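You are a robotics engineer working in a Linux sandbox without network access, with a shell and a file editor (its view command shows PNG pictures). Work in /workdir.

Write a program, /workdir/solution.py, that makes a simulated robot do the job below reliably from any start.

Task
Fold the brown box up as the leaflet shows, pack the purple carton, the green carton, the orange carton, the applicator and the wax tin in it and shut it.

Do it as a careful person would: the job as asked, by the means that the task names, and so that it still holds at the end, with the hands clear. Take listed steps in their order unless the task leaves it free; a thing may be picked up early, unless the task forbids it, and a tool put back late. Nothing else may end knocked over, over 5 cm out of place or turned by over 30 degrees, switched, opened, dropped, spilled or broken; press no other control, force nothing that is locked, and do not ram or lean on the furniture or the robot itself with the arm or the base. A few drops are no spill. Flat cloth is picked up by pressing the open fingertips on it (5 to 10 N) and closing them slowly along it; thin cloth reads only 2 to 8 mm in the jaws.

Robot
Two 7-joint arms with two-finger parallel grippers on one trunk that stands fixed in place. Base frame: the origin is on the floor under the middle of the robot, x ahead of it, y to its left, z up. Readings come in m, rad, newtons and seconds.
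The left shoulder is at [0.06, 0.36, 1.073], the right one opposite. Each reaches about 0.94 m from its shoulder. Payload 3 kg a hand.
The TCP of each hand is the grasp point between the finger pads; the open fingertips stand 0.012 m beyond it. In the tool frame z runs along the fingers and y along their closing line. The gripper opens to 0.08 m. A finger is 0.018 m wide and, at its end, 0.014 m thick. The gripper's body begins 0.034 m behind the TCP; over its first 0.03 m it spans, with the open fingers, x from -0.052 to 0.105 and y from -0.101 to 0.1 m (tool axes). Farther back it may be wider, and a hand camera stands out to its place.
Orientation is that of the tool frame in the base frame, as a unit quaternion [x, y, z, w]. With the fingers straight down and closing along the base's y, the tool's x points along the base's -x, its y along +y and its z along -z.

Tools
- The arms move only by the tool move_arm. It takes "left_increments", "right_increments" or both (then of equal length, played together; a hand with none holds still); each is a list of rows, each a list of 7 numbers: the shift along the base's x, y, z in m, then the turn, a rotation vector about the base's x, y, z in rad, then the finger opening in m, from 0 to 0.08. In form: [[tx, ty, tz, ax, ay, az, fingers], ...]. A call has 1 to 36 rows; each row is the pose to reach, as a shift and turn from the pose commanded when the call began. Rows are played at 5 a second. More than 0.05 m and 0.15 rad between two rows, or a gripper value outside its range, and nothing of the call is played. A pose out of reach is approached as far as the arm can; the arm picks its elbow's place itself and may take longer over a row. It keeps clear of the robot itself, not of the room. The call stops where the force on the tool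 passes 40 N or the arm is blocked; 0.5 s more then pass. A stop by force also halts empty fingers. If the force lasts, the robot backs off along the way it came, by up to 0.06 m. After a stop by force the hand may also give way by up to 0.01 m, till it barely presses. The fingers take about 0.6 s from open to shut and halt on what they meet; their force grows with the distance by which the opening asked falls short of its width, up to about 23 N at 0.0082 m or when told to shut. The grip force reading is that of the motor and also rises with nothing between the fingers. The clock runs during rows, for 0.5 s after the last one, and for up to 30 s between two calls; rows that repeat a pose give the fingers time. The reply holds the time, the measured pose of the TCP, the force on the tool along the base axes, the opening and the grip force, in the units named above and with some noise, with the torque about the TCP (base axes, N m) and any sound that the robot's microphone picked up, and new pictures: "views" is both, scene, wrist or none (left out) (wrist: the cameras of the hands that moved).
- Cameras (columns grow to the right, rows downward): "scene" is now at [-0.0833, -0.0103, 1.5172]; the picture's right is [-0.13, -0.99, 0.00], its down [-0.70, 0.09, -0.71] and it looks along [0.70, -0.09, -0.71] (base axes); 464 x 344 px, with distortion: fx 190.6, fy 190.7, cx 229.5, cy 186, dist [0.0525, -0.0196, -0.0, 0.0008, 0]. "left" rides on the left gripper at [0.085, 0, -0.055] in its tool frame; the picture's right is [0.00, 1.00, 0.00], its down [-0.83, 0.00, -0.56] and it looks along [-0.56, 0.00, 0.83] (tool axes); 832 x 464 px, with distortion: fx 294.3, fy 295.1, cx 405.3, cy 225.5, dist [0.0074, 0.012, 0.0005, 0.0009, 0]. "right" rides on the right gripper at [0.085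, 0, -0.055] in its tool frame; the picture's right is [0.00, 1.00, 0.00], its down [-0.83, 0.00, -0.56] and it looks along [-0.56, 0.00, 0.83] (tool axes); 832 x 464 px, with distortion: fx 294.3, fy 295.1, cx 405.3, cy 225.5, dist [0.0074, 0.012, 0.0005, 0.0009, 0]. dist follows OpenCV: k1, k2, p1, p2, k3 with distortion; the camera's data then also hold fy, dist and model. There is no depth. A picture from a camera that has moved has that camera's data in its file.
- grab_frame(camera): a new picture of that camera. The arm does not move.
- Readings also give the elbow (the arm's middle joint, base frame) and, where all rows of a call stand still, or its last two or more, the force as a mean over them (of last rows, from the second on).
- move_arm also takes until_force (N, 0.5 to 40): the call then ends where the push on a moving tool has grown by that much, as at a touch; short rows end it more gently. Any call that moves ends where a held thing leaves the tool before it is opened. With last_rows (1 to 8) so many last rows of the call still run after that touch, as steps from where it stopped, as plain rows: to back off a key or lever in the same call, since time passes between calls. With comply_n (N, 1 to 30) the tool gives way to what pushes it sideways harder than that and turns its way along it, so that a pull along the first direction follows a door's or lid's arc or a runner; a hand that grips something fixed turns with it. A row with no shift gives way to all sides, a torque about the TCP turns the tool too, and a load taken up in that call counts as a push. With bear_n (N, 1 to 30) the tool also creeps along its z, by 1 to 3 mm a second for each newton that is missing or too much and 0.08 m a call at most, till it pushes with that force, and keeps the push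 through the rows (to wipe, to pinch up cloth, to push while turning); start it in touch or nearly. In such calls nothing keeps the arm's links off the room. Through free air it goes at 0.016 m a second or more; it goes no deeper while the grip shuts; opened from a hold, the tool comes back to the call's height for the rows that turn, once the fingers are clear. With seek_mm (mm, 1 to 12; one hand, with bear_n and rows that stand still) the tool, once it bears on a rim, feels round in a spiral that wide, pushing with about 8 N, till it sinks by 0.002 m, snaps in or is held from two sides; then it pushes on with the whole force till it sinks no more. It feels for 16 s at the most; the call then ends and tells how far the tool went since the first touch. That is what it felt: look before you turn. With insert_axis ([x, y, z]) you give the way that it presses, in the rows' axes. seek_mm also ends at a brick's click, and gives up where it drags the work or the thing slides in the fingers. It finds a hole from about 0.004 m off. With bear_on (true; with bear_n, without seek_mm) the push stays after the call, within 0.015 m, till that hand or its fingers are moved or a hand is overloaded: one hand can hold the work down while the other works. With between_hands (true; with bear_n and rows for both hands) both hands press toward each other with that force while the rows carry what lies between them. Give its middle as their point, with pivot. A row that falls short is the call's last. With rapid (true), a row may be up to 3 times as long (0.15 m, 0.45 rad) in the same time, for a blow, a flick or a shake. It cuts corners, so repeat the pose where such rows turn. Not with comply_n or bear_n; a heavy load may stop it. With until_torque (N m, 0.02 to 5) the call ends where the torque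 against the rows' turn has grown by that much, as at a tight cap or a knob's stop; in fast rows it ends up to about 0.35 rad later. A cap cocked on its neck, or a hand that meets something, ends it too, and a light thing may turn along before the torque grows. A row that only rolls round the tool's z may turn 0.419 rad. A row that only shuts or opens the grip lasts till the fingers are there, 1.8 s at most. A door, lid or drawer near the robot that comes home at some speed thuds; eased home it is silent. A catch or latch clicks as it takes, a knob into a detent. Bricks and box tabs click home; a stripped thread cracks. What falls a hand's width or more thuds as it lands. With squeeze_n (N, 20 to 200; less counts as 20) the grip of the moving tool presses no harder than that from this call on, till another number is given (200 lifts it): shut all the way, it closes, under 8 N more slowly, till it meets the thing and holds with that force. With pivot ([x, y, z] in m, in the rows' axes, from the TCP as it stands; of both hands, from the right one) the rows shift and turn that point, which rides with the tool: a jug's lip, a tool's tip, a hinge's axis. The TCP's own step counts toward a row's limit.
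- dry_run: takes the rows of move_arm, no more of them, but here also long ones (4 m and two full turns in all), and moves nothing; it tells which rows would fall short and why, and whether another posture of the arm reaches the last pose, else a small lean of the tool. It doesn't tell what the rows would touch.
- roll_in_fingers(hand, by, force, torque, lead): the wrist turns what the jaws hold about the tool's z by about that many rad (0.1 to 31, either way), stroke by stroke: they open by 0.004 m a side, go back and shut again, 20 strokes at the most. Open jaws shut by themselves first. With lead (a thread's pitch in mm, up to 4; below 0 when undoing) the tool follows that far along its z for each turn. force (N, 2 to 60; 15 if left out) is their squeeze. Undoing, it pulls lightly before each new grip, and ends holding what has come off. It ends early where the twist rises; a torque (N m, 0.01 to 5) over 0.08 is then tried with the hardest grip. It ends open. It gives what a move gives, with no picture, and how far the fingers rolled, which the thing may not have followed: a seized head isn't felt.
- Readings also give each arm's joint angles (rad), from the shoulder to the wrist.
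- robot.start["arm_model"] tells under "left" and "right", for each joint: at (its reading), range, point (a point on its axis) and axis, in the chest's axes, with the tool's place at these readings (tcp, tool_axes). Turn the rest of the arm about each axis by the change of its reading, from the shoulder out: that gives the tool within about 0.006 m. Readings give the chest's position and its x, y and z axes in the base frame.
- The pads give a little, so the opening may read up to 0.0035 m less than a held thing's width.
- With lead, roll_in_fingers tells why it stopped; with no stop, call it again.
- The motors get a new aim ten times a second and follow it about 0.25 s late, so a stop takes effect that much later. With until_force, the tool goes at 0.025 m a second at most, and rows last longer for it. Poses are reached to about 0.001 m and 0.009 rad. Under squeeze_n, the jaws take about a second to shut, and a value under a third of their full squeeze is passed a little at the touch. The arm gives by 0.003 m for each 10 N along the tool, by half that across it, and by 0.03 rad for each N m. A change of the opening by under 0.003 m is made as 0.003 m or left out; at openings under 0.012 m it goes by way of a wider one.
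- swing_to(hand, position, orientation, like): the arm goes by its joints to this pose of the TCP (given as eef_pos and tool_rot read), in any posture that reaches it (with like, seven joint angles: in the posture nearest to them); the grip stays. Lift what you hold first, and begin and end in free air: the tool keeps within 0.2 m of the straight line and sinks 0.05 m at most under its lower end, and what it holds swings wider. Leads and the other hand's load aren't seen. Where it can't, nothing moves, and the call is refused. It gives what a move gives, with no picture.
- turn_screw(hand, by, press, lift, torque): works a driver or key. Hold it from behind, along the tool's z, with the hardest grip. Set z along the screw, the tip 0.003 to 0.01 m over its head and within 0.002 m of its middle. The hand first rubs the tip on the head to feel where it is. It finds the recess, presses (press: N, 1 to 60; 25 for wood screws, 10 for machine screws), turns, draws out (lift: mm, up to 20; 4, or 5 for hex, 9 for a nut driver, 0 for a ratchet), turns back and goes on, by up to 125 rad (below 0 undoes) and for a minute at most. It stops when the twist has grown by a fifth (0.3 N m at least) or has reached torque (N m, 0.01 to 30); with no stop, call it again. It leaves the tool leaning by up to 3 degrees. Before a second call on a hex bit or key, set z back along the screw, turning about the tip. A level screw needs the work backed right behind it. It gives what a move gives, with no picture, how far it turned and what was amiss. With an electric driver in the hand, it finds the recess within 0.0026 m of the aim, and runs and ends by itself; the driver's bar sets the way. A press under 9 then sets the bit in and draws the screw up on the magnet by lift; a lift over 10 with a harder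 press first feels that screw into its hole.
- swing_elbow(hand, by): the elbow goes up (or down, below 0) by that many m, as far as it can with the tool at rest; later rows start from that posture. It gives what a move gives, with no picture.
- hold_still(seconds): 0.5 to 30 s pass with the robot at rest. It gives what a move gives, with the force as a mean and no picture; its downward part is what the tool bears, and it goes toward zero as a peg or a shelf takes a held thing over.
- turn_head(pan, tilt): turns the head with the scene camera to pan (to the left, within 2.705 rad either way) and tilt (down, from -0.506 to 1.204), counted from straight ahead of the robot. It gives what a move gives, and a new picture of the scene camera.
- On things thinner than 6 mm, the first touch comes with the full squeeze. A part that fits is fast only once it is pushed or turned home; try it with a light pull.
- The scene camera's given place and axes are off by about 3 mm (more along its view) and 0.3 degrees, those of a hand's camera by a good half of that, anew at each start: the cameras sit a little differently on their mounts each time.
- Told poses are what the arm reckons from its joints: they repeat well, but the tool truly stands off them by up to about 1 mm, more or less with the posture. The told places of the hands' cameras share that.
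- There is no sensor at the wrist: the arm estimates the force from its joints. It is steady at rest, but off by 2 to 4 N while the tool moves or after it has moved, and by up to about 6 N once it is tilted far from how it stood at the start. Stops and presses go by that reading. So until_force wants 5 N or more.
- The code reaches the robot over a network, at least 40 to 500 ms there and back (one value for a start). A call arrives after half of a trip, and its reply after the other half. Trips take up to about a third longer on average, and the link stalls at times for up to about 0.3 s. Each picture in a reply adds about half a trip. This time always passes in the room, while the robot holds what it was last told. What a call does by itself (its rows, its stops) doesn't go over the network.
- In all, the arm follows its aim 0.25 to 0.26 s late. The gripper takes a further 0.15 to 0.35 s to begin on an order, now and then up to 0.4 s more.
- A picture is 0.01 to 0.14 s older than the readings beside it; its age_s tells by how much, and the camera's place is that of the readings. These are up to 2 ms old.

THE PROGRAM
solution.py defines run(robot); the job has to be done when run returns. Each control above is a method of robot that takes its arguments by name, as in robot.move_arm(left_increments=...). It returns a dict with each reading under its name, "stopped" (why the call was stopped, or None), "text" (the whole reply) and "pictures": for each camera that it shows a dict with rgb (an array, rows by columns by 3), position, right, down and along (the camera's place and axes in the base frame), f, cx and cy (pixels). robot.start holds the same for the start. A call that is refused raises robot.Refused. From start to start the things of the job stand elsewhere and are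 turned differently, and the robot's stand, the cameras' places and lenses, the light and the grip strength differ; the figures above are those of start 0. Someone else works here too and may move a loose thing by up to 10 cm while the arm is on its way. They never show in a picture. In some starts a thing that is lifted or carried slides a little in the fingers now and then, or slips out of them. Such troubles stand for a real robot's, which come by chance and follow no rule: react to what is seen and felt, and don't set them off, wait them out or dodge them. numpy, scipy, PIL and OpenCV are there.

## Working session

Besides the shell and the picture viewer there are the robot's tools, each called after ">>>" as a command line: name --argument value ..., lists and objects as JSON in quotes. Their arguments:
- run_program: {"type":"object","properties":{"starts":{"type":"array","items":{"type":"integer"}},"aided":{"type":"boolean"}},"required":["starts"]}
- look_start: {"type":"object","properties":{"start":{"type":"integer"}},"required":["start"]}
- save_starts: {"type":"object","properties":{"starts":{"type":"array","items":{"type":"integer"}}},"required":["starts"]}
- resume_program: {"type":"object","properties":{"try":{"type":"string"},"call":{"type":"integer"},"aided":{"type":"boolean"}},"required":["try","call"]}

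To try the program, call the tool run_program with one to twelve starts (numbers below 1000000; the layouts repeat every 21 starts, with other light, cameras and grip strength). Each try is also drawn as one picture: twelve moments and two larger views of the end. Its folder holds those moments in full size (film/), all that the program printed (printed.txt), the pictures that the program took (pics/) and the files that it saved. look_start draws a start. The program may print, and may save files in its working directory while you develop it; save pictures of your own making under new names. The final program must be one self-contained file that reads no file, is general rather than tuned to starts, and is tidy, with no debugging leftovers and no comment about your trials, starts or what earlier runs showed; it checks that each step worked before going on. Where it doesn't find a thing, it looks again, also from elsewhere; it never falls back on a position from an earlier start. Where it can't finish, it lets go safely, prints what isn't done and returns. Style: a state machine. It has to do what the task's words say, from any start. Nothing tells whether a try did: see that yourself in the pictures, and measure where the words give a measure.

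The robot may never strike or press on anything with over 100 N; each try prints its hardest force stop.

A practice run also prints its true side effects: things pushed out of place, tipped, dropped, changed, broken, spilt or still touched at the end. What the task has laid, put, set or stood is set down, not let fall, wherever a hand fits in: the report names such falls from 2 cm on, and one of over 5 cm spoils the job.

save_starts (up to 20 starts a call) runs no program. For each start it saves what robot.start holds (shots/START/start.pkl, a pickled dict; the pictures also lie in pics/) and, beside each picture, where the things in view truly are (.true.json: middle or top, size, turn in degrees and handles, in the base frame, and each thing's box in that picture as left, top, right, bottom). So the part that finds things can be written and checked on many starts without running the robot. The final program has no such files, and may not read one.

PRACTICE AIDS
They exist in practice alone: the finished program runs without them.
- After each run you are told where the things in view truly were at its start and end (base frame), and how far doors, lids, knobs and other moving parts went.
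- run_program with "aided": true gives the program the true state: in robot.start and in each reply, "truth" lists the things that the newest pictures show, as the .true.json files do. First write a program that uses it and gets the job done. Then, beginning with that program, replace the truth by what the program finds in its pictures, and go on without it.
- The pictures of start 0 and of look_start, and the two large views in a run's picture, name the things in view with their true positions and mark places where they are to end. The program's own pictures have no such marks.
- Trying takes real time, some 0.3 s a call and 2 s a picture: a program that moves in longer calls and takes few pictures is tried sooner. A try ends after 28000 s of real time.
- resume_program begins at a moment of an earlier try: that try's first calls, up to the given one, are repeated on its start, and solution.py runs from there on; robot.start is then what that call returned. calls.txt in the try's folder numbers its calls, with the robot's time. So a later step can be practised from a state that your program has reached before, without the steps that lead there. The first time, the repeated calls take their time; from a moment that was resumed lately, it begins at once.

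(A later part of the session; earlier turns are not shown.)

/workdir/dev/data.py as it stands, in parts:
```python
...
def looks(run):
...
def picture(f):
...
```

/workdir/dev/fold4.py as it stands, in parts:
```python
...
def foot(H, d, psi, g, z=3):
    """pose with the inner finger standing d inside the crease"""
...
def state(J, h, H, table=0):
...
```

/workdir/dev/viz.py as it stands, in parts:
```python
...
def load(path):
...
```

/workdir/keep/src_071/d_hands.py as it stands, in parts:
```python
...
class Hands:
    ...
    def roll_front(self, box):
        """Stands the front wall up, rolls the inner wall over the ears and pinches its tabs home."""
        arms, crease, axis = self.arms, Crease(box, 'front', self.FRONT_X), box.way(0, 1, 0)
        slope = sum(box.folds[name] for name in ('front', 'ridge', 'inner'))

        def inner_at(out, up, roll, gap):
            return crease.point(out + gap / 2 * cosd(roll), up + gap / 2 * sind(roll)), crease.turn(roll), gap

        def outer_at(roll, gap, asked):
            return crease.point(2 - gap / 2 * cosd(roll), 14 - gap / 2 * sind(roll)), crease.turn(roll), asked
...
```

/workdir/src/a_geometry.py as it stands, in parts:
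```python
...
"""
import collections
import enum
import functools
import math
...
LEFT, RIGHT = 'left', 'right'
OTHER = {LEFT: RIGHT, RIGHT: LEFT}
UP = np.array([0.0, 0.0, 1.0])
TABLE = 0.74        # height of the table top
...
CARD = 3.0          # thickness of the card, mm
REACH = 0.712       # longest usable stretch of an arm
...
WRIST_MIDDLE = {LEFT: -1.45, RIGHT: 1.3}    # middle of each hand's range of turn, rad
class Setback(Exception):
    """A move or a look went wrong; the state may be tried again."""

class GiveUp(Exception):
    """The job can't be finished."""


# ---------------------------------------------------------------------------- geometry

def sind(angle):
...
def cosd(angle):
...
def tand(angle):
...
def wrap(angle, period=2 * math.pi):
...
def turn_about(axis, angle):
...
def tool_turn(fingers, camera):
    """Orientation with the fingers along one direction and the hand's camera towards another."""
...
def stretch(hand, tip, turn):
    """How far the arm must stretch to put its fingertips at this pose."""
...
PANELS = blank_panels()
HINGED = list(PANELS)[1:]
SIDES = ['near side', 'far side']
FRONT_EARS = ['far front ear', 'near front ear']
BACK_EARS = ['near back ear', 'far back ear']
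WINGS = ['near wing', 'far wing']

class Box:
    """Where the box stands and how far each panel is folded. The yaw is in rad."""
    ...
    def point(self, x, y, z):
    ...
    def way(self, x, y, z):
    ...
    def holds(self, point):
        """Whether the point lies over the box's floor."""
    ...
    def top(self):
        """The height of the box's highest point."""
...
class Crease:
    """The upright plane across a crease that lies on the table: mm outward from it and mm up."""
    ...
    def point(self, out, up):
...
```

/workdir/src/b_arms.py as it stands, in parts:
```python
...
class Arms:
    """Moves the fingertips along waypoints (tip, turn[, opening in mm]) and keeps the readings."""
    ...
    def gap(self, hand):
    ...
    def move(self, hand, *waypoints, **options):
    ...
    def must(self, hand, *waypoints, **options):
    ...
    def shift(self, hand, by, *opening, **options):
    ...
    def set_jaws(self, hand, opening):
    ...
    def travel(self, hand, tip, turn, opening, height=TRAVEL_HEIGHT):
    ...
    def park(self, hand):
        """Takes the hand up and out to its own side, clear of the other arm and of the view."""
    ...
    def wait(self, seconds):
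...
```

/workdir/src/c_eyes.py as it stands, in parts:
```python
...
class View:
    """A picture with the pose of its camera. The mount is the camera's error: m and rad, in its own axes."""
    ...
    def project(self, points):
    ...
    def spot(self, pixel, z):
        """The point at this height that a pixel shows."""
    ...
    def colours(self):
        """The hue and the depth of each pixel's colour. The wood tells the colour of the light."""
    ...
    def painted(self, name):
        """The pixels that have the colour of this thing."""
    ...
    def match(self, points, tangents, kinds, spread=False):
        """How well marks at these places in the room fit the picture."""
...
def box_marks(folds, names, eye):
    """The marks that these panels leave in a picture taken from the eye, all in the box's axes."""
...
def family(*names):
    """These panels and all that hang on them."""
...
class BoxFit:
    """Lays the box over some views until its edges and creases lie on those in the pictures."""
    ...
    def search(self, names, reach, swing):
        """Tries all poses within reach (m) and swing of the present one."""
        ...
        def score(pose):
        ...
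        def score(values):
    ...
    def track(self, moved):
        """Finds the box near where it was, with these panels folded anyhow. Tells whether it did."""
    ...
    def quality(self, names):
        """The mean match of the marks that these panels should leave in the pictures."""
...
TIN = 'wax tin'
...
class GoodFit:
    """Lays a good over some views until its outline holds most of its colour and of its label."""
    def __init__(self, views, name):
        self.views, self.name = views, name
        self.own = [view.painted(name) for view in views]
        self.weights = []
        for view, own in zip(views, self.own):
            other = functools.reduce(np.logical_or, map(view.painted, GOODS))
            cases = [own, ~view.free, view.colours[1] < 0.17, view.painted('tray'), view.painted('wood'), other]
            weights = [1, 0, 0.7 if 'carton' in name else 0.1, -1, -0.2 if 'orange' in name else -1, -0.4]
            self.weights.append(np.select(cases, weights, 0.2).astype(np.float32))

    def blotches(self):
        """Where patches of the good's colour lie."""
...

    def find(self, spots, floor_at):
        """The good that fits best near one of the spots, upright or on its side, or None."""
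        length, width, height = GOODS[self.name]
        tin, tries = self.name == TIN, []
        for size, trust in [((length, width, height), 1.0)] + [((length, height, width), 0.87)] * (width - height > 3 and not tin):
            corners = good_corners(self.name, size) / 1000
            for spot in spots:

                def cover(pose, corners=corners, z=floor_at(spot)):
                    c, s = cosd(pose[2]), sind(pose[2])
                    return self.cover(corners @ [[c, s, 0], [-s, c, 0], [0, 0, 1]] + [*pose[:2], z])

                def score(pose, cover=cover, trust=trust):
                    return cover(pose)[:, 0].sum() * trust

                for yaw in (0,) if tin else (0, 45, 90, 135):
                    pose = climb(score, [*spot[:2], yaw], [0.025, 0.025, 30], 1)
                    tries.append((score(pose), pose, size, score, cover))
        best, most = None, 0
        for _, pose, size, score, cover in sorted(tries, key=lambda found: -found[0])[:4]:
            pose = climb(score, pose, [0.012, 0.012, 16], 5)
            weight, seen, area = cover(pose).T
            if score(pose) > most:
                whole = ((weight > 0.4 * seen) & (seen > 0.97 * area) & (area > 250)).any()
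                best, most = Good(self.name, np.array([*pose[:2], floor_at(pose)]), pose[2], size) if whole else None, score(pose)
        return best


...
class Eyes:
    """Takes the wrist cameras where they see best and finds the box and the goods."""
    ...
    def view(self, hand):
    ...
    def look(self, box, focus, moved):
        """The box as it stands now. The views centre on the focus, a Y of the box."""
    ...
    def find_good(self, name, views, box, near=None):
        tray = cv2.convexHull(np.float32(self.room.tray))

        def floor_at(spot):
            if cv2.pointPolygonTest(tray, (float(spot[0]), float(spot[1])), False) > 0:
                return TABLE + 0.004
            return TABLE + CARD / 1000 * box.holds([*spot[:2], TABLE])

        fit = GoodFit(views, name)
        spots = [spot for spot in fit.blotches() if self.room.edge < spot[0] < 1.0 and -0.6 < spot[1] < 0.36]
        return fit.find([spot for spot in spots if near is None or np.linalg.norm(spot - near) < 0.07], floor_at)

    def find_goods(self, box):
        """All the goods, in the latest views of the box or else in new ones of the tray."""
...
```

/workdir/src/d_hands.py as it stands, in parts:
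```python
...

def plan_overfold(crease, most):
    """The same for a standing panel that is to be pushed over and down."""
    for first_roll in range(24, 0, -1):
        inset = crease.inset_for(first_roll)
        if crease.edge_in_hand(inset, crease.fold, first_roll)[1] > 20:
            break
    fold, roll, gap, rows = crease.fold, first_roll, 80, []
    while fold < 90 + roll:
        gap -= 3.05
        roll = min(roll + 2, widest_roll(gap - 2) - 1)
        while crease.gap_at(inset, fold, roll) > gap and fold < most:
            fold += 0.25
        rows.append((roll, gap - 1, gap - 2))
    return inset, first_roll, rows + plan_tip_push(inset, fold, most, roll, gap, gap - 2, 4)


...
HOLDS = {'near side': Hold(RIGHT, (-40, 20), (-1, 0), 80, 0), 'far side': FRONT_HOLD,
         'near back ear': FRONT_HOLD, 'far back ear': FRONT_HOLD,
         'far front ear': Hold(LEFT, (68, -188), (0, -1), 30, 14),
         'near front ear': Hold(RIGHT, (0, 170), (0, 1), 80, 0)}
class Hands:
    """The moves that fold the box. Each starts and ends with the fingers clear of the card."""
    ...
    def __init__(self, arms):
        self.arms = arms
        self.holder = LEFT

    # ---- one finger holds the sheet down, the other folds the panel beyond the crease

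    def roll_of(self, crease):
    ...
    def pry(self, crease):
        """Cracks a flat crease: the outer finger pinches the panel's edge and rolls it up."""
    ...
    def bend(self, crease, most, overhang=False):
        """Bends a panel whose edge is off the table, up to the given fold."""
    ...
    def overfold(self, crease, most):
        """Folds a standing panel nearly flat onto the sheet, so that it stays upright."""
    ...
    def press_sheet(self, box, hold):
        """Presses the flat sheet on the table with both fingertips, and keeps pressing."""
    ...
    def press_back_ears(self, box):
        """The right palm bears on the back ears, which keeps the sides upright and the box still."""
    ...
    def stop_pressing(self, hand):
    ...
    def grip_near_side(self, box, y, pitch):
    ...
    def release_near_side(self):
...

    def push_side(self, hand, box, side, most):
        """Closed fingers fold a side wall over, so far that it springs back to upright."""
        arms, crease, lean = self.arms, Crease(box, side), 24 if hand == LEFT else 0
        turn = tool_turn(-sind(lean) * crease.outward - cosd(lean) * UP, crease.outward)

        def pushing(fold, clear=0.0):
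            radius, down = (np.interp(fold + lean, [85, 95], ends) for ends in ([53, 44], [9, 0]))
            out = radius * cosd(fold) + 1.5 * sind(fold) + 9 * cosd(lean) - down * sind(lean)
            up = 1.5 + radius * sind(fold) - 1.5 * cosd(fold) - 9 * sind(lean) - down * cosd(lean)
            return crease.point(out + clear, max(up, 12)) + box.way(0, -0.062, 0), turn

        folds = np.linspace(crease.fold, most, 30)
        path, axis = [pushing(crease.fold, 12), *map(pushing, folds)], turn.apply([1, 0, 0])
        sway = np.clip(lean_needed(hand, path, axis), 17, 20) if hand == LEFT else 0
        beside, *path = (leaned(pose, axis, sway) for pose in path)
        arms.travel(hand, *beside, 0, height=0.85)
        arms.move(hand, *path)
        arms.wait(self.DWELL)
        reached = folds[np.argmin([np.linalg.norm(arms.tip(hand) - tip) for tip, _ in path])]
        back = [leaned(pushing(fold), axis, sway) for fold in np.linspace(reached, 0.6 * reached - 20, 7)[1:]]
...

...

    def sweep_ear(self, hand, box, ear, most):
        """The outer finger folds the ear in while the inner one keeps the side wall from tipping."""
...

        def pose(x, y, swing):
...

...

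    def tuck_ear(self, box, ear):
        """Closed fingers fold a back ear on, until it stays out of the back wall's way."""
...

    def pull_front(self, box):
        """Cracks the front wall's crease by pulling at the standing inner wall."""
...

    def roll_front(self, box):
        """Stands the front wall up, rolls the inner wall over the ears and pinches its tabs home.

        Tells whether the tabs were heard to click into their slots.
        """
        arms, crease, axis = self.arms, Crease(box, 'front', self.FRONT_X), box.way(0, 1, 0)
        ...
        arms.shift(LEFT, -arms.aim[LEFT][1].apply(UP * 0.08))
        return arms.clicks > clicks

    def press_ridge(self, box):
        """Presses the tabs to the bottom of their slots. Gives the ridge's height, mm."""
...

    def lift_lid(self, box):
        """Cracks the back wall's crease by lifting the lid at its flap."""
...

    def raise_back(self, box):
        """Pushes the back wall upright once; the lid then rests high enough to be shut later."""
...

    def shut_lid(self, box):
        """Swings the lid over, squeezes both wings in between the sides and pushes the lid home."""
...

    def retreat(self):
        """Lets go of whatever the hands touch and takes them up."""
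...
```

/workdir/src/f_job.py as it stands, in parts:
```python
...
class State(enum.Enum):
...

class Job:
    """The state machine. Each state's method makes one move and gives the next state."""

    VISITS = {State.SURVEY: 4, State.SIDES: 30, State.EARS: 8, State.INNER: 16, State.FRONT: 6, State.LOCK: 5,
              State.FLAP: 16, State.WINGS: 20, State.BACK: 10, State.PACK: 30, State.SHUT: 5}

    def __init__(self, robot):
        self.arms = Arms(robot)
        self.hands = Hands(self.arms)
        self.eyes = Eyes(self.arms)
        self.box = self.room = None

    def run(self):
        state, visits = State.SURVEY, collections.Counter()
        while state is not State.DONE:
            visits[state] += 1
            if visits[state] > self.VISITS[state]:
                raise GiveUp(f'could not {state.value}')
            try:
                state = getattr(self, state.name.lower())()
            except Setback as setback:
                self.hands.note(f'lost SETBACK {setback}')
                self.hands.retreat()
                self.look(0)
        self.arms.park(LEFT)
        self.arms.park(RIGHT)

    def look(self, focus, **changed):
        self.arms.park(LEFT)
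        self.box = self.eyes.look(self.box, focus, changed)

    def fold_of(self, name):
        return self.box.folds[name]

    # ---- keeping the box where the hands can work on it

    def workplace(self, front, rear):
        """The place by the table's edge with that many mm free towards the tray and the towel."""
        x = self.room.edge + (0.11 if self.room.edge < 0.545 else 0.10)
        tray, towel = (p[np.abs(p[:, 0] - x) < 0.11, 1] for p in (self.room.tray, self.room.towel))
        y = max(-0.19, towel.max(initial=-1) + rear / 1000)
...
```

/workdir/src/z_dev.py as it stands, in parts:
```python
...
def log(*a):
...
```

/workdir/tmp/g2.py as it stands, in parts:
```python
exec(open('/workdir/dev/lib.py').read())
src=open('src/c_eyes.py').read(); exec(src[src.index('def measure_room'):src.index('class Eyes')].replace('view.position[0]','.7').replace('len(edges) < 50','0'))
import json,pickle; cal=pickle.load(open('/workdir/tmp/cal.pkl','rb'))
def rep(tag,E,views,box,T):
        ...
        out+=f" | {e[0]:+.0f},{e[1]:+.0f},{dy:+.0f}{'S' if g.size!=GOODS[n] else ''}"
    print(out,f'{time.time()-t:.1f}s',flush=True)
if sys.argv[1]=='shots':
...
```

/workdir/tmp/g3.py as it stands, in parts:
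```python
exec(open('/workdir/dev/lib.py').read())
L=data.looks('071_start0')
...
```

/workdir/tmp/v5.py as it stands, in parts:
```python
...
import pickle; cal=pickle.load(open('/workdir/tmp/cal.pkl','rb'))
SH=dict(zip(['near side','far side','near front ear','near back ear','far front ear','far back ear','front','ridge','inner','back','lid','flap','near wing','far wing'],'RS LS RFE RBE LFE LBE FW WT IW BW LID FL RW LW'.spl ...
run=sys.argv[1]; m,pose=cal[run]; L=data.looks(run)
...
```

View /workdir/tmp/a.png

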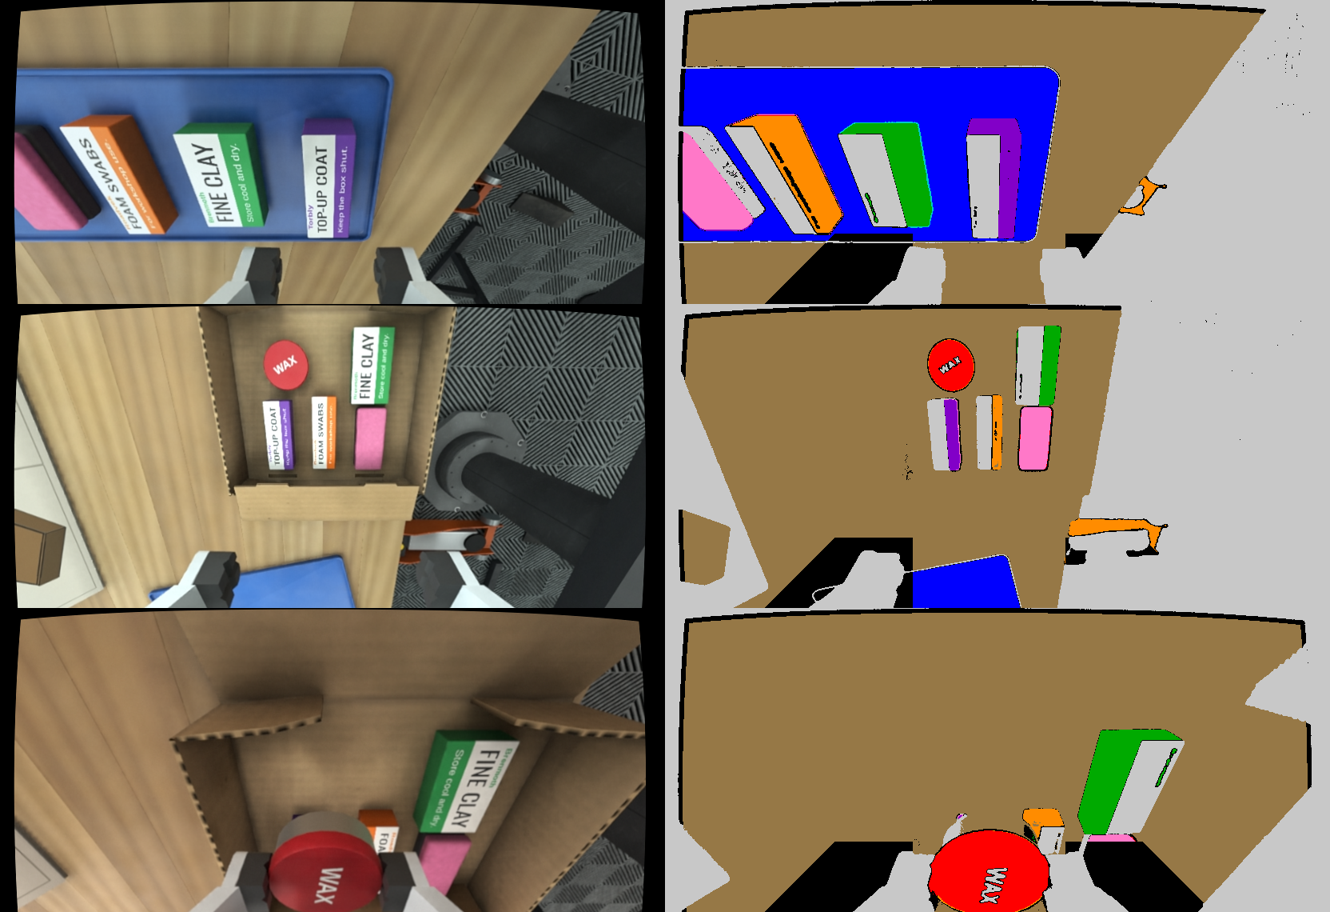

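```bash
cd /workdir; python3 - <<'E'
s=open('src/c_eyes.py').read()
s=s.replace("""            cases = [own, ~view.free, view.colours[1] < 0.17, view.painted('tray'), view.painted('wood'), other]
""","""            green = cv2.blur(view.rgb[..., 1], (5, 5))
            label = (view.colours[1] < 0.17) & (green > 0.7 * np.median(green[view.brown]))
            cases = [own, ~view.free, label, view.painted('tray'), view.painted('wood'), other]
""")
s=s.replace("""    def find(self, spots, floor_at):
        \"\"\"The good that fits best near one of the spots, upright or on its side, or None.\"\"\"
""","""    def find(self, possible, floor_at):
        \"\"\"The good that fits best at a possible place, upright or on its side, or None.\"\"\"
        spots = list(filter(possible, self.blotches()))
""")
s=s.replace("            if score(pose) > most:\n","            if score(pose) > most and possible(pose):\n")
s=s.replace("""        fit = GoodFit(views, name)
        spots = [spot for spot in fit.blotches() if self.room.edge < spot[0] < 1.0 and -0.6 < spot[1] < 0.36]
        return fit.find([spot for spot in spots if near is None or np.linalg.norm(spot - near) < 0.07], floor_at)
""","""        def possible(spot):
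            return (self.room.edge < spot[0] < 1.0 and -0.6 < spot[1] < 0.36
                    and (near is None or np.linalg.norm(spot[:2] - near[:2]) < 0.07))

        return GoodFit(views, name).find(possible, floor_at)
""")
open('src/c_eyes.py','w').write(s)

open('src/e_pack.py','w').write('''

# ---------------------------------------------------------------------------- packing

PLACES = {'purple carton': (-52, -31), 'green carton': (48, 38), 'orange carton': (-2, -29),
          'applicator': (50, -36), 'wax tin': (-40, 42)}
RELAY = (20, -170)      # where the left hand passes goods on to the right one
Grasp = collections.namedtuple('Grasp', 'hand tip turn opening pitch height')


def hand_outline(opening):
    """Points on the underside of a hand, from its fingertips in the tool's axes."""
    points = [(x, y, 47) for x in (-24, 0, 24) for y in np.linspace(-103, 103, 37)]
    points += [(x, y, up) for x, up in ((-52, 57), (70, 62), (89, 62), (108, 62)) for y in (-17, 17)]
    points += [(x, s * (opening / 2 + y), up) for x in (-9, 9) for s in (-1, 1)
               for y, up in ((0, 0), (7, 0), (14, 0), (20, 24), (26, 32))]
    return np.array(points) * [0.001, 0.001, -0.001]


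def height_under(points, box, goods):
    """The height of the box's walls or of the goods under the points."""
    x, y, _ = np.moveaxis((points - box.origin) @ box.turn.as_matrix() * 1000, -1, 0)
    within, around = (np.abs(x) < 98) & (np.abs(y) < 81), (np.abs(x) < 105) & (y > -95) & (y < 95)
    heights = np.where(around & ~within, TABLE + 0.055, TABLE + CARD / 1000)
    for good in goods:
        local = (points - good.foot) @ turn_about(UP, good.yaw).as_matrix() * 1000
        over = (np.abs(local[..., :2]) < np.array(good.size[:2]) / 2 + 1.5).all(-1)
        heights = np.maximum(heights, over * (good.foot[2] + good.size[2] / 1000))
    return heights


def plan_grasp(hand, good, box, others):
    """The plainest grasp across the good that is in reach and clear of the rest, or None.

    The right hand grasps from straight above, as it must in the box. The left one may lean.
    """
    if hand == RIGHT and good.foot[1] > 0.07:
        return None
    leans, round_good = hand == LEFT, good.name == TIN
    if round_good:
        yaws = [(yaw, 0) for yaw in range(0, 360, 15)]
    else:
        skews = (0, -15, 15, -30, 30, -40, 40) if leans else (0,)
        yaws = [(good.yaw + end + skew, skew) for end in (0, 180) for skew in skews]
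    options = []
    for yaw, skew in yaws:
        twist = abs(wrap(math.radians(yaw + 180) - WRIST_MIDDLE[hand]))
        options += [(pitch + 2 * abs(roll) + height + 0.6 * abs(skew) + 4 * twist, yaw, skew, pitch, roll, height)
                    for pitch in (range(0, 46, 5) if leans else [0])
                    for roll in (range(-15, 16, 3) if leans and not round_good else [0])
                    for height in (9, 12) if twist < 2.6]
    for _, yaw, skew, pitch, roll, height in sorted(options):
        turn = (Rot.from_euler('ZY', [yaw, -pitch], degrees=True) * tool_turn(-UP, [1, 0, 0])
                * Rot.from_euler('x', roll, degrees=True))
        tip = good.foot + UP * height / 1000 + turn.apply(UP * 0.004 * sind(pitch))
        opening = good.size[1] / cosd(skew) + 18 * abs(tand(skew)) + 14
        if stretch(hand, tip, turn) < REACH + 0.002:
            points = tip + turn.apply(hand_outline(opening))
            if (points[:, 2] - height_under(points, box, others)).min() > 0.002:
                return Grasp(hand, tip, turn, min(opening, 80), pitch, tip[2] - good.foot[2])
    return None


def plan_place(good, grasp, box, packed):
    """The free spot in the box nearest to the good's own place; if none is free, one on top of others."""
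    length, width, height = good.size
    turn = tool_turn(-UP, box.way(0, 1, 0))
    spots = np.array(PLACES[good.name]) + np.mgrid[-120:121:3, -90:91:3].reshape(2, -1).T
    spots = spots[(np.abs(spots) < [88 - width / 2, 78 - length / 2]).all(1)]
    feet = box.origin + box.turn.apply(np.column_stack([spots, np.zeros(len(spots))])) / 1000
    sole = np.mgrid[-0.5:0.5:5j, -0.5:0.5:9j, 0:1].reshape(3, -1).T * [width, length, 0] / 1000
    under = height_under(feet[:, None] + box.turn.apply(sole), box, packed)
    feet[:, 2] = under.max(1)
    hand = feet[:, None] + UP * grasp.height + turn.apply(hand_outline(width + 6))
    borne = (under > feet[:, 2:] - 0.003).mean(1)
    clear = (hand[..., 2] - height_under(hand, box, packed)).min(1) > 0
    cost = (np.linalg.norm(spots - PLACES[good.name], axis=1) + 300 * (feet[:, 2] > TABLE + 0.005) + 500 * (1 - borne)
            + 1000 * ~clear + 2000 * (feet[:, 2] + height / 1000 > TABLE + 0.052))
    return feet[np.argmin(cost)], turn


class Packer:
    """Picks goods up and sets them down."""

    def __init__(self, arms, eyes):
        self.arms, self.eyes = arms, eyes

    def approach(self, good, grasp, box, others):
        """Looks at the good from close by. Gives it with the grasp for where it lies now."""
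        hand = grasp.hand
        self.arms.park(OTHER[hand])
        for _ in range(3):
            self.arms.travel(hand, grasp.tip - grasp.turn.apply(UP * 0.07), grasp.turn, 80)
            seen = self.eyes.find_good(good.name, [self.eyes.view(hand)], box, good.foot)
            grasp = seen and plan_grasp(hand, seen, box, others)
            if not grasp:
                break
            if np.linalg.norm(seen.foot - good.foot) < 0.012:
                return seen, grasp
            good = seen
        raise Setback(f'the {good.name} is not where it was')

    def pick(self, good, grasp):
        arms, hand, back = self.arms, grasp.hand, -grasp.turn.apply(UP)
        arms.must(hand, *[(grasp.tip + back * 0.045, grasp.turn, grasp.opening)] * 3)
        if not arms.move(hand, (grasp.tip, grasp.turn), step=0.004, until_force=10):
            raise Setback(f'the fingers met something beside the {good.name}')
        arms.set_jaws(hand, 0)
        if not 0.5 * good.size[1] < arms.gap(hand) < good.size[1] + 8:
            raise Setback(f'the {good.name} is not between the fingers')
        self.carry(good, hand, (grasp.tip + back * 0.03, grasp.turn), step=0.01)

    def carry(self, good, hand, *waypoints, **options):
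        """Moves with the good. If it slides in the fingers, the move goes on; if it is lost, it ends."""
        for _ in range(3):
            arrived = self.arms.move(hand, *waypoints, laden=True, **options)
            if self.arms.gap(hand) < 0.4 * good.size[1]:
                raise Setback(f'the {good.name} slipped out')
            if arrived:
                return
            waypoints = waypoints[-1:]
        raise Setback(f'the {good.name} could not be carried')

    def put(self, good, grasp, foot, turn, height, room):
        """Carries the good over at this height and lowers it until it touches down."""
        arms, hand, tip = self.arms, grasp.hand, foot + UP * grasp.height
        here, here_turn = arms.aim[hand]
        height = max(height + grasp.height, here[2])
        self.carry(good, hand, (np.array([*here[:2], height]), here_turn))
        self.carry(good, hand, (np.array([*tip[:2], height]), turn), step=0.03)
        self.note('over', good)
        arms.move(hand, (tip - UP * 0.003, turn), step=0.003, laden=True, until_force=7)
        self.note('down', good)
        if arms.gap(hand) > 0.4 * good.size[1] and arms.tip(hand)[2] > tip[2] + 0.012:
            self.carry(good, hand, (np.array([*tip[:2], height]), turn), step=0.02)
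            return False
        tip = arms.tip(hand)
        arms.must(hand, *[(tip, turn, good.size[1] + room)] * 4, (tip - turn.apply(UP * 0.03), turn),
                  (tip + UP * 0.11, turn), step=0.02)
        return True

    def pack(self, good, grasp, box, others):
        """The right hand puts the good in the box, the left one where the right can take it."""
        good, grasp = self.approach(good, grasp, box, others)
        self.pick(good, grasp)
        if grasp.hand == RIGHT:
            if self.put(good, grasp, *plan_place(good, grasp, box, others), TABLE + 0.068, 6):
                return
        turn = tool_turn(box.way(0, sind(grasp.pitch), -cosd(grasp.pitch)),
                         box.way(0, -1 if grasp.hand == LEFT and grasp.pitch <= 10 else 1, 0))
        for x in (0, 55, -55):
            if self.put(good, grasp, box.point(RELAY[0] + x, RELAY[1], 0), turn, TABLE + 0.045, 12):
                return
        raise Setback(f'no room to set the {good.name} down')

    def note(self, tag, good):
        pass
''')

s=open('src/f_job.py').read()
a=s.index('class Job:')
s=s[:a]+'''class Job:
    """The state machine. Each state's method makes at most one move and gives the next state.

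    After each move the box is looked at, and the state judges the outcome from what is seen.
    """

    VISITS = {State.SURVEY: 4, State.SIDES: 36, State.EARS: 14, State.INNER: 24, State.FRONT: 10, State.LOCK: 7,
              State.FLAP: 24, State.WINGS: 30, State.BACK: 14, State.PACK: 36, State.SHUT: 8}

    def __init__(self, robot):
        self.arms = Arms(robot)
        self.hands = Hands(self.arms)
        self.eyes = Eyes(self.arms)
        self.packer = Packer(self.arms, self.eyes)
        self.state = State.SURVEY
        self.box = None
        self.due = None         # the look that the last move calls for
        self.pressed = False    # whether the lid has been pressed home since it was last swung

    def run(self):
        visits, trouble = collections.Counter(), ''
        while self.state is not State.DONE and visits[self.state] < self.VISITS[self.state]:
            visits[self.state] += 1
            try:
                if trouble:
                    trouble = ''
                    self.hands.retreat()
                if self.due:
                    self.box, self.due = self.eyes.look(self.box, *self.due), None
                self.state = getattr(self, self.state.name.lower())()
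            except Setback as setback:
                trouble = f' ({setback})'
                self.hands.note(f'lost SETBACK {setback}')
        for step in (self.hands.retreat, lambda: self.arms.park(LEFT), lambda: self.arms.park(RIGHT)):
            with contextlib.suppress(Setback):
                step()
        if self.state is not State.DONE:
            left = list(State)[list(State).index(self.state):-1]
            print(f'Could not {self.state.value}{trouble}. Not done: ' + '; '.join(state.value for state in left) + '.')

    def expect(self, focus, *moved):
        """Notes which panels the coming move will fold, and the Y at which to look afterwards."""
        self.due = focus, moved

    def fold_of(self, name):
        return self.box.folds[name]

    # ---- keeping the box where the hands can work on it

    def workplace(self, front, rear):
        """The place by the table's edge with that many mm free towards the tray and the towel."""
        room = self.eyes.room
        x = room.edge + (0.11 if room.edge < 0.545 else 0.10)
        tray, towel = (p[np.abs(p[:, 0] - x) < 0.11, 1] for p in (room.tray, room.towel))
        y = max(-0.19, towel.max(initial=-1) + rear / 1000)
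        return Box(x, min(y, tray.min(initial=1) - front / 1000), math.pi, self.box.folds)

    def bring_to(self, goal, focus, inward=25, sideways=20, askew=6):
        """Carries the box to the goal if it has strayed too far. Tells whether it did."""
        off = goal.local(self.box.origin)
        if abs(off[0]) < inward and abs(off[1]) < sideways and abs(math.degrees(wrap(self.box.yaw - goal.yaw))) < askew:
            return False
        self.expect(focus)
        self.hands.carry(self.box, goal)
        self.box = goal
        return True

    def bend_on(self, name, focus, most, stand=60, overfold=None):
        """The next stroke on a panel, chosen by how far it stands up."""
        crease = Crease(self.box, name)
        overhang = crease.point(crease.width, 0)[0] < self.eyes.room.edge - 0.02
        self.expect(focus, name)
        if crease.fold < 3.8 and not overhang:
            self.hands.pry(crease)
        elif crease.fold < stand:
            self.hands.bend(crease, most, overhang)
        else:
            self.hands.overfold(crease, overfold)

    def fold_held(self, move, name, most):
        """One hand holds the sheet down while the other makes the move."""
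        hold = HOLDS[name]
        worker = OTHER[hold.hand]
        self.expect(0, name)
        self.arms.park(worker)
        self.hands.press_sheet(self.box, hold)
        move(worker, self.box, name, most)
        self.arms.park(worker)
        self.hands.stop_pressing(hold.hand)

    # ---- the states

    def survey(self):
        self.box = self.eyes.survey()
        self.expect(0)
        return State.SIDES

    def sides(self):
        if self.fold_of('near side') > 52 and self.bring_to(self.workplace(230, 385), 0):
            return State.SIDES
        for side in SIDES:
            if self.fold_of(side) < 19:
                self.bend_on(side, 0, 66)
            elif self.fold_of(side) < 79:
                self.fold_held(self.hands.push_side, side, 147)
            else:
                continue
            return State.SIDES
        return State.EARS

    def ears(self):
        for ear in BACK_EARS + FRONT_EARS:
            least, most = (40, 105) if ear in BACK_EARS else (72, 138)
            if self.fold_of(ear) < least:
                if not self.bring_to(self.workplace(230, 385), 0, 12, 12, 4):
                    self.fold_held(self.hands.sweep_ear, ear, most)
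                return State.EARS
        return State.INNER

    def inner(self):
        if Crease(self.box, 'ridge').fold >= 50:
            return State.FRONT
        if not self.bring_to(self.workplace(230, 385), -70):
            self.bend_on('ridge', -70, 130)
        return State.INNER

    def front(self):
        if self.fold_of('front') > 20:
            return State.LOCK
        if not self.bring_to(self.workplace(200, 385), -70, 12, 12, 4):
            self.expect(-70, 'front', 'ridge')
            self.hands.press_back_ears(self.box)
            self.hands.pull_front(self.box)
            self.hands.stop_pressing(RIGHT)
        return State.FRONT

    def lock(self):
        if self.hands.clicked and self.fold_of('front') > 80:
            self.expect(150)
            if self.hands.press_ridge(self.box) < 57.5:
                return State.FLAP
            self.hands.clicked = False
            return State.LOCK
        self.expect(-70, 'front', 'ridge', 'inner', *BACK_EARS)
        self.hands.roll_front(self.box)
        self.box.folds.update(dict.fromkeys(['front', 'ridge', 'inner', *SIDES, *FRONT_EARS], 90.0))
        return State.LOCK

    def flap(self):
        if self.fold_of('flap') >= 91:
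            return State.WINGS
        if not self.bring_to(self.workplace(130, 425), 220):
            self.bend_on('flap', 220, 140, overfold=178)
        return State.FLAP

    def wings(self):
        for wing in WINGS:
            if self.fold_of(wing) < 40:
                if not self.bring_to(self.workplace(130, 400), 220):
                    self.bend_on(wing, 220, 95)
                return State.WINGS
        return State.BACK

    def back(self):
        if self.fold_of('back') > 25:
            self.expect(-50)
            return State.PACK
        if self.bring_to(self.workplace(215, 350), 150, 12, 12, 4):
            return State.BACK
        lacking = [ear for ear in BACK_EARS if self.fold_of(ear) < 76]
        self.expect(100, *lacking or ['back', 'lid'])
        self.arms.park(RIGHT)
        self.hands.grip_near_side(self.box, -30, 18)
        for ear in lacking:
            self.hands.tuck_ear(self.box, ear)
        if not lacking and self.fold_of('back') < 10:
            self.hands.lift_lid(self.box)
        elif not lacking:
            self.hands.raise_back(self.box)
        self.hands.release_near_side()
        return State.BACK

    def pack(self):
        self.expect(-50)
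        goods = self.eyes.find_goods(self.box)
        loose = [good for good in goods if not self.box.holds(good.foot)]
        if not loose:
            self.expect(100)
            return State.SHUT
        loose.sort(key=lambda good: np.linalg.norm(good.foot - self.box.point(*RELAY, 0)))
        for hand in (RIGHT, LEFT):
            for good in loose:
                others = [other for other in goods if other is not good]
                grasp = plan_grasp(hand, good, self.box, others)
                if grasp:
                    self.packer.pack(good, grasp, self.box, others)
                    return State.PACK
        raise Setback(f'the {loose[0].name} is out of reach')

    def shut(self):
        gape = 180 - self.fold_of('back') - self.fold_of('lid')
        if gape < 8 and self.pressed:
            return State.DONE
        self.expect(0, 'back', 'lid')
        if gape < 30:
            self.pressed = self.hands.press_lid(self.box) < 58.5
        else:
            self.hands.shut_lid(self.box)
            self.box.folds.update(dict.fromkeys(['back', 'lid', 'flap', *WINGS, *BACK_EARS], 90.0))
        return State.SHUT


def run(robot):
    Job(robot).run()
'''
open('src/f_job.py','w').write(s)
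s=open('src/a_geometry.py').read()
s=s.replace("import collections\n","import collections\nimport contextlib\n").replace('''class GiveUp(Exception):
    """The job can't be finished."""


''','')
open('src/a_geometry.py','w').write(s)
s=open('src/d_hands.py').read()
s=s.replace("        self.holder = LEFT\n\n","        self.holder = LEFT\n        self.clicked = False    # whether the front wall's tabs were heard to click into their slots\n\n",1)
s=s.replace('''pinches its tabs home.

        Tells whether the tabs were heard to click into their slots.
        """''','''pinches its tabs home."""''')
s=s.replace("        return arms.clicks > clicks\n","        self.clicked = arms.clicks > clicks\n")
s=s.replace('''    def retreat(self):''','''    def press_lid(self, box):
        """Presses the lid home and holds it there until its creases have set. Gives its height, mm."""
        arms, turn = self.arms, tool_turn(-UP, box.way(0, 1, 0))
        arms.travel(RIGHT, np.array([*box.point(0, -60, 0)[:2], box.top() + 0.012]), turn, 80, height=box.top() + 0.06)
        arms.move(RIGHT, (box.point(0, -60, 50), turn), step=0.002, until_force=10)
        arms.wait(self.DWELL)
        height = box.local(arms.tip(RIGHT))[2]
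        arms.shift(RIGHT, UP * 0.06, step=0.006)
        return height

    def retreat(self):''')
open('src/d_hands.py','w').write(s)
E
cat > tmp/v7.py <<'E'
exec(open('/workdir/dev/lib.py').read())
import pickle,re; cal=pickle.load(open('/workdir/tmp/cal.pkl','rb'))
SH=dict(zip(['near side','far side','near front ear','near back ear','far front ear','far back ear','front','ridge','inner','back','lid','flap','near wing','far wing'],'RS LS RFE RBE LFE LBE FW WT IW BW LID FL RW LW'.split()))
run=sys.argv[1]; m,pose=cal[run]; L=data.looks(run)
ops=[(int(l.split()[0]),l.split()[1:]) for l in open(f'runs/{run}/log.txt') if re.match(r' *\d+ [a-z]',l) and 'call' in l]
box=Box(*pose); t0=L[1]['t']; prev=Box(*L[1]['true'])
for i,l in enumerate(L):
    if i<2 or l['kind']!='box' or (i>52 and i<len(L)-2): continue
    tb=Box(*l['true']); V=[View(data.picture(f),m) for f in l['files']]
    done=[o for t,o in ops if t0-1<=t<l['t']-1]; t0=l['t']; moved=[]; op=done[-1][0] if done else ''
    if op in('pry','bend','overfold'):
        w=done[-1][done[-1].index('w')+1]; F=prev.folds
        moved=['ridge'] if w=='58.5' else ['near side' if F['near side']<70 else 'far side'] if w=='53' else ['flap' if F['flap']<92 else 'near wing' if F['near wing']<40 else 'far wing']
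    if op=='push_side': moved=[' '.join(done[-1][2:4])]
    if op=='sweep_ear': moved=[' '.join(done[-1][2:5])]
    if op=='carry': box=Box(*tb.origin[:2]+.003,math.pi,box.folds)
    if op=='pull_front': moved=['front','ridge']
    if op=='roll_front': moved=['front','ridge','inner',*BACK_EARS]; box.folds.update(dict.fromkeys(['front','ridge','inner',*SIDES,*FRONT_EARS],90.))
    if op=='tuck_ear': moved=BACK_EARS
    if op in('lift_lid','raise_back','shut_lid'): moved=['back','lid']
    if op=='shut_lid': box.folds.update(dict.fromkeys(['back','lid','flap',*WINGS,*BACK_EARS],90.))
    [v.marks for v in V]; t=time.time(); f=BoxFit(V,box); ok=f.track(moved); box=f.box; e=tb.local(box.origin)
    print(i,op,ok,f'{e[0]:.1f} {e[1]:.1f} {math.degrees(wrap(box.yaw-tb.yaw)):.1f} q {f.quality(PANELS):.2f} {f.quality(family(*moved)) if moved else 0:.2f}',*[f'{SH[n]}={tb.folds[n]:.0f}{box.folds[n]-tb.folds[n]:+.0f}' for n in HINGED if abs(box.folds[n]-tb.folds[n])>2.5],f'{time.time()-t:.1f}s',flush=True); prev=tb
E
python3 tmp/v7.py 071_start5 > tmp/o5.txt 2>&1 & python3 tmp/v7.py 071_start0 > tmp/o0.txt; wait; paste tmp/o0.txt tmp/o5.txt | awk -F'\t' '{printf "%-85s %s\n",$1,$2}'
```

```text
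2 pry True 0.0 -0.4 0.1 q 1.00 1.00 0.8s                                              2 pry True -0.1 0.7 0.1 q 1.02 1.00 0.8s
3 bend True 0.2 -0.5 -0.1 q 1.02 0.97 0.8s                                            3 bend True 0.0 0.4 0.1 q 1.02 0.99 0.8s
4 push_side True -0.1 -0.5 0.0 q 0.99 0.91 0.8s                                       4 bend True 0.1 0.9 0.1 q 1.01 0.91 0.8s
5 carry True -0.4 -0.5 0.0 q 1.05 0.00 0.9s                                           5 push_side True -0.2 0.4 0.1 q 1.01 0.92 0.8s
6 pry True 0.2 -0.6 -0.1 q 0.96 1.19 1.0s                                             6 carry True -0.0 0.7 -0.0 q 1.10 0.00 0.8s
7 bend True -0.1 -0.6 0.0 q 0.98 1.22 1.0s                                            7 pry True 0.0 0.4 0.1 q 0.96 1.25 0.9s
8 push_side True -0.1 -0.4 0.0 q 0.98 1.32 0.9s                                       8 bend True 0.3 0.7 0.0 q 0.95 1.23 0.9s
9 carry True -0.0 -0.6 0.0 q 0.98 0.00 0.9s                                           9 bend True 0.3 0.6 0.1 q 1.00 1.31 0.8s
10 sweep_ear True 0.3 -0.3 0.1 q 1.00 0.95 0.9s                                       10 push_side True 0.1 0.8 -0.0 q 0.95 0.73 RFE=-8+3 0.9s
11 sweep_ear True 0.2 -0.3 0.1 q 0.98 0.91 0.9s                                       11 push_side True -0.0 0.4 -0.1 q 0.91 1.21 0.8s
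12 sweep_ear True 0.4 -0.1 0.1 q 1.00 0.86 0.8s                                       12 carry True -0.5 0.6 -0.1 q 0.92 0.00 0.9s
13 sweep_ear True 0.1 -0.3 0.1 q 1.03 1.01 0.9s                                       13 sweep_ear True 0.1 0.7 -0.0 q 1.02 0.89 0.8s
14 pry True -0.1 -0.5 0.1 q 0.98 0.83 0.8s                                            14 sweep_ear True 0.0 0.6 0.1 q 1.01 0.93 0.9s
15 bend True 0.1 -0.7 0.1 q 0.98 0.75 0.9s                                            15 sweep_ear True 0.0 0.8 0.0 q 1.00 0.88 0.8s
16 bend True 0.1 -0.7 -0.1 q 0.93 0.67 0.9s                                           16 sweep_ear True 0.1 0.6 0.2 q 1.04 0.95 0.9s
17 bend True 0.3 -0.4 0.1 q 1.03 1.07 0.9s                                            17 pry True -0.3 0.1 0.1 q 1.06 0.90 0.9s
18 carry True -0.1 -0.4 -0.1 q 1.05 0.00 1.0s                                         18 bend True 0.2 0.3 -0.1 q 1.02 0.90 0.9s
19 pull_front True 0.1 -0.0 -0.1 q 0.92 0.61 FW=32-4 WT=54+3 1.0s                     19 bend True 0.1 0.1 0.0 q 1.01 0.88 0.9s
20 roll_front True -0.2 1.2 0.2 q 0.89 0.99 WT=82+10 IW=97-7 RW=0+3 RFE=90+4 LFE=90+3 1.0s 20 bend True -0.1 0.2 0.0 q 1.04 0.87 0.9s
21 press_ridge True -0.2 -0.6 -0.0 q 0.91 0.00 WT=89+3 RW=0+3 RFE=90+5 0.9s           21 bend True 0.1 0.1 0.1 q 1.01 0.87 0.9s
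22 pry True -0.1 -0.2 -0.0 q 1.05 1.17 RW=0+3 RFE=90+8 LFE=90+8 0.8s                  22 carry True -0.1 0.1 0.2 q 1.00 0.00 0.9s
23 pry True 0.2 -0.5 0.0 q 1.04 1.13 RW=0+3 RFE=90+8 LFE=90+8 0.9s                    23 bend True 0.1 0.5 0.0 q 0.96 0.69 0.9s
24 bend True 0.0 -0.4 0.0 q 0.97 0.80 RW=0+3 RFE=90+8 LFE=90+8 0.9s                   24 bend True 0.0 0.5 0.1 q 1.04 1.04 0.9s
25 bend True 0.3 -0.2 0.0 q 1.01 0.93 RW=0+3 RFE=90+8 LFE=90+8 0.9s                   25 carry True -0.1 0.2 -0.0 q 1.07 0.00 0.9s
26 carry True 0.3 -0.4 0.1 q 0.88 0.00 RW=0+3 RFE=90+8 LFE=90+7 0.9s                  26 pull_front True -0.5 0.8 0.1 q 0.98 0.69 FW=31-3 1.0s
27 bend True -0.1 -0.1 0.1 q 1.02 0.78 RFE=90+8 LFE=90+9 0.9s                         27 roll_front True 0.1 1.1 0.0 q 0.95 0.93 FW=90-3 WT=70+20 IW=108-18 1.0s
28 carry True 0.4 -0.5 0.1 q 0.97 0.00 RFE=90+8 LFE=90+9 1.0s                         28 press_ridge True 0.0 -0.3 0.0 q 0.95 0.00 FW=90-4 WT=70+21 IW=108-18 0.8s
29 overfold True 0.2 -0.7 0.0 q 0.94 0.83 RW=0+5 RFE=90+8 LFE=90+9 0.9s               29 carry True 0.1 0.5 -0.0 q 1.13 0.00 FW=90-4 WT=70+24 IW=108-18 RW=0-6 0.8s
30 carry True -0.2 -0.8 -0.0 q 1.06 0.00 RFE=90+9 LFE=90+10 0.9s                      30 pry True 0.1 1.2 0.0 q 1.02 1.13 WT=70+24 IW=108-18 RW=0-6 LFE=90+10 1.0s
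31 bend True -0.0 -0.3 0.1 q 0.98 0.81 RFE=90+9 LFE=90+10 1.0s                        31 bend True -0.0 1.1 -0.0 q 0.96 0.90 WT=70+24 IW=108-18 RW=0-6 LFE=90+10 0.9s
32 pry True -0.1 -0.4 -0.0 q 1.01 1.30 RFE=90+8 LFE=90+10 1.0s                        32 bend True 0.5 1.5 0.1 q 0.98 0.84 WT=70+24 IW=108-18 RW=0-6 LFE=90+10 1.0s
33 pry True -0.2 -0.2 -0.1 q 0.99 1.26 RFE=90+8 LFE=90+10 1.0s                        33 carry True 0.2 1.2 0.0 q 0.95 0.00 FW=90+4 WT=70+23 IW=106-16 RW=0-6 LFE=90+13 0.9s
34 bend True 0.5 -0.4 -0.0 q 0.96 0.89 RFE=90+8 LW=19+7 LFE=90+10 0.9s                34 bend True 0.2 1.0 0.1 q 1.06 0.92 FW=90+4 WT=70+23 IW=106-16 RW=0-6 LFE=90+11 0.8s
35 bend True 0.5 -0.2 0.0 q 0.97 1.02 RW=49+4 RFE=90+8 LW=21+5 LFE=90+10 0.9s         35 carry True -0.2 0.8 -0.1 q 0.96 0.00 FW=90+4 WT=70+22 IW=105-15 RW=0-6 RFE=90+3 LFE=90+12 0.9s
36 bend True 0.3 -0.4 0.1 q 0.97 1.11 RW=49+6 RFE=90+8 LFE=90+10 0.9s                 36 bend True 0.1 0.9 -0.0 q 1.05 1.09 FW=90+4 WT=70+22 IW=105-15 RW=1-7 RFE=90+3 LFE=90+13 0.9s
37 carry True 0.2 -1.0 0.1 q 0.88 0.00 RFE=90+8 LFE=90+10 0.9s                        37 overfold True 0.2 1.2 -0.0 q 0.98 0.89 FW=90+4 WT=70+21 IW=105-15 RW=1-7 RFE=90+3 LFE=90+16 0.8s
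38 bend True -0.2 -0.3 -0.0 q 1.00 1.34 RFE=90+8 LFE=90+10 0.9s                       38 bend True 0.4 0.3 -0.0 q 1.02 0.76 FW=90+4 WT=70+19 IW=105-15 LFE=90+16 0.9s
39 carry True -0.7 -0.4 -0.0 q 0.88 0.00 RFE=90+8 LFE=90+8 0.9s                       39 bend True -0.0 0.8 -0.2 q 1.05 0.97 FW=90+4 WT=70+19 IW=105-15 LFE=90+17 0.8s
40 tuck_ear True -0.2 -0.5 -0.1 q 0.93 0.89 RFE=90+8 LFE=90+7 0.8s                    40 carry True 0.1 0.8 -0.1 q 0.99 0.00 FW=89+6 WT=74+16 IW=98-8 LFE=90+18 0.8s
41 lift_lid True -0.1 -0.3 0.1 q 0.90 0.99 RFE=90+7 LFE=90+7 1.0s                     41 pry True 0.2 0.0 -0.1 q 1.02 1.34 FW=89+6 WT=74+14 IW=98-8 LFE=90+24 0.8s
42 raise_back True -0.4 0.2 0.0 q 0.88 0.96 RFE=90+7 LFE=90+6 0.9s                    42 pry True -0.9 0.3 -0.3 q 0.95 1.36 FW=89-47 WT=74+14 IW=98-8 RFE=90+4 LFE=90+14 0.9s
43  True -0.3 0.5 0.1 q 0.93 0.00 RFE=90+5 LFE=90+6 0.9s                              43 bend True -0.5 0.5 -0.2 q 0.92 1.24 FW=89-49 WT=74+14 IW=98-8 RFE=90+4 LFE=90+14 1.0s
47  True -0.4 0.5 0.0 q 0.95 0.00 RFE=90+5 LFE=90+6 0.9s                              44 bend True 0.3 0.4 0.1 q 0.97 1.20 FW=89-49 WT=74+16 IW=98-8 RW=49+6 RFE=90+6 LFE=90+14 0.9s
51  True -0.4 0.7 0.1 q 0.93 0.00 RFE=90+5 LFE=90+5 1.0s                              45 carry True 0.1 0.9 0.0 q 0.88 0.00 FW=52-12 WT=59+32 IW=56-24 RFE=84+14 LFE=84+17 0.8s
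83  True -0.3 0.0 -0.0 q 0.89 0.00 RFE=90+3 0.8s                                      46 tuck_ear True 0.4 0.0 0.1 q 0.89 1.10 FW=51-13 WT=58+33 IW=55-24 RFE=84+12 LFE=84+17 0.8s
84 shut_lid False 0.3 1.1 0.1 q 0.51 0.24 WT=89-22 BW=90-7 FL=97-7 0.9s               47 lift_lid True 0.3 0.3 0.1 q 0.86 0.98 FW=51-13 WT=58+33 IW=55-24 RFE=84+12 LFE=84+19 1.0s
                                                                                      48 raise_back True 0.2 0.1 0.0 q 0.80 0.84 FW=51-13 WT=58+33 IW=55-24 RFE=84+12 LFE=84+19 1.0s
                                                                                      49  True -0.2 1.3 -0.0 q 0.81 0.00 FW=51-9 WT=58+33 IW=55-24 RFE=84+14 LFE=84+20 0.8s
                                                                                      85 shut_lid True 0.8 0.2 -0.5 q 0.54 0.45 FW=52-10 WT=55+36 IW=60-29 BW=24+68 LID=-1+101 FL=94-4 RW=48+42 RFE=85+13 LW=52+38 LFE=85+19 0.9s
                                                                                      86 shut_lid False 0.9 2.7 -0.1 q 0.54 0.31 FW=52-14 WT=54+37 IW=61-30 BW=0+95 LID=-0+88 FL=94-4 RW=48+40 RFE=84+15 RBE=87+3 LW=52+38 LFE=84+19 LBE=82+3 0.9s
```

```bash
cd /workdir; cat > dev/over.py <<'E'
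def overlay(v,box,names=None,crop=None,k=3):
    names=names or PANELS
    m=box_marks(box.folds,names,box.local(v.position)); P=box.origin+box.turn.apply(m.points[m.shown])/1000; T=box.turn.apply(m.tangents[m.shown])
    sc=v.match(P,T,m.kinds[m.shown])[0]; uv=v.project(P)
    im=cv2.resize(v.rgb,None,fx=k,fy=k,interpolation=cv2.INTER_CUBIC)
    for (u,w),s in zip(uv,sc): cv2.circle(im,(int((u+.5)*k),int((w+.5)*k)),2,(0,255,0) if s>.5 else (255,0,0) if s<-.2 else (0,0,255),-1)
    lo=np.maximum(uv.min(0)-15,0).astype(int)*k; hi=(uv.max(0)+15).astype(int)*k
    return im[lo[1]:hi[1],lo[0]:hi[0]]
def side_by_side(ims,f='/workdir/tmp/a.png'):
    h=max(i.shape[0] for i in ims); Image.fromarray(np.hstack([np.pad(i,((0,h-i.shape[0]),(0,0),(0,0))) for i in ims])).save(f)
E
cat > tmp/v8.py <<'E'
exec(open('/workdir/dev/lib.py').read()); exec(open('/workdir/dev/over.py').read())
import pickle; m=pickle.load(open('/workdir/tmp/cal.pkl','rb'))['071_start0'][0]
l=data.looks('071_start0')[84]; tb=Box(*l['true']); V=[View(data.picture(f),m) for f in l['files']]
print(tb.folds, l['things']['brown box'])
f=BoxFit(V,tb); f.search(PANELS,.02,6); print(tb.local(f.box.origin),math.degrees(f.box.yaw-tb.yaw),f.quality(PANELS),{n:round(f.quality([n]),2) for n in PANELS})
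side_by_side([overlay(v,f.box) for v in V])
E
python3 tmp/v8.py
```

```text
{'front': 89.5, 'ridge': 89.4, 'inner': 89.9, 'back': 90.1, 'lid': 89.2, 'flap': 96.7, 'near side': 89.2, 'near wing': 87.9, 'near front ear': 89.6, 'near back ear': 89.7, 'far side': 89.2, 'far wing': 87.9, 'far front ear': 89.6, 'far back ear': 89.7} {'name': 'brown box', 'centre': [0.636, -0.186, 0.741], 'size': [0.203, 0.183, 0.003], 'yaw': -175.0, 'tilt': 0, 'foot_top_z': [0.74, 0.743]}Traceback (most recent call last):
  File "/workdir/tmp/v8.py", line 5, in <module>
    f=BoxFit(V,tb); f.search(PANELS,.02,6); print(tb.local(f.box.origin),math.degrees(f.box.yaw-tb.yaw),f.quality(PANELS),{n:round(f.quality([n]),2) for n in PANELS})
                                                                                                                                   ~~~~~~~~~^^^^^
  File "<string>", line 700, in quality
  File "<string>", line 631, in matches
  File "<string>", line 506, in match
cv2.error: OpenCV(4.12.0) /io/opencv/modules/imgproc/src/imgwarp.cpp:1703: error: (-215:Assertion failed) !_map1.empty() in function 'remap'
```

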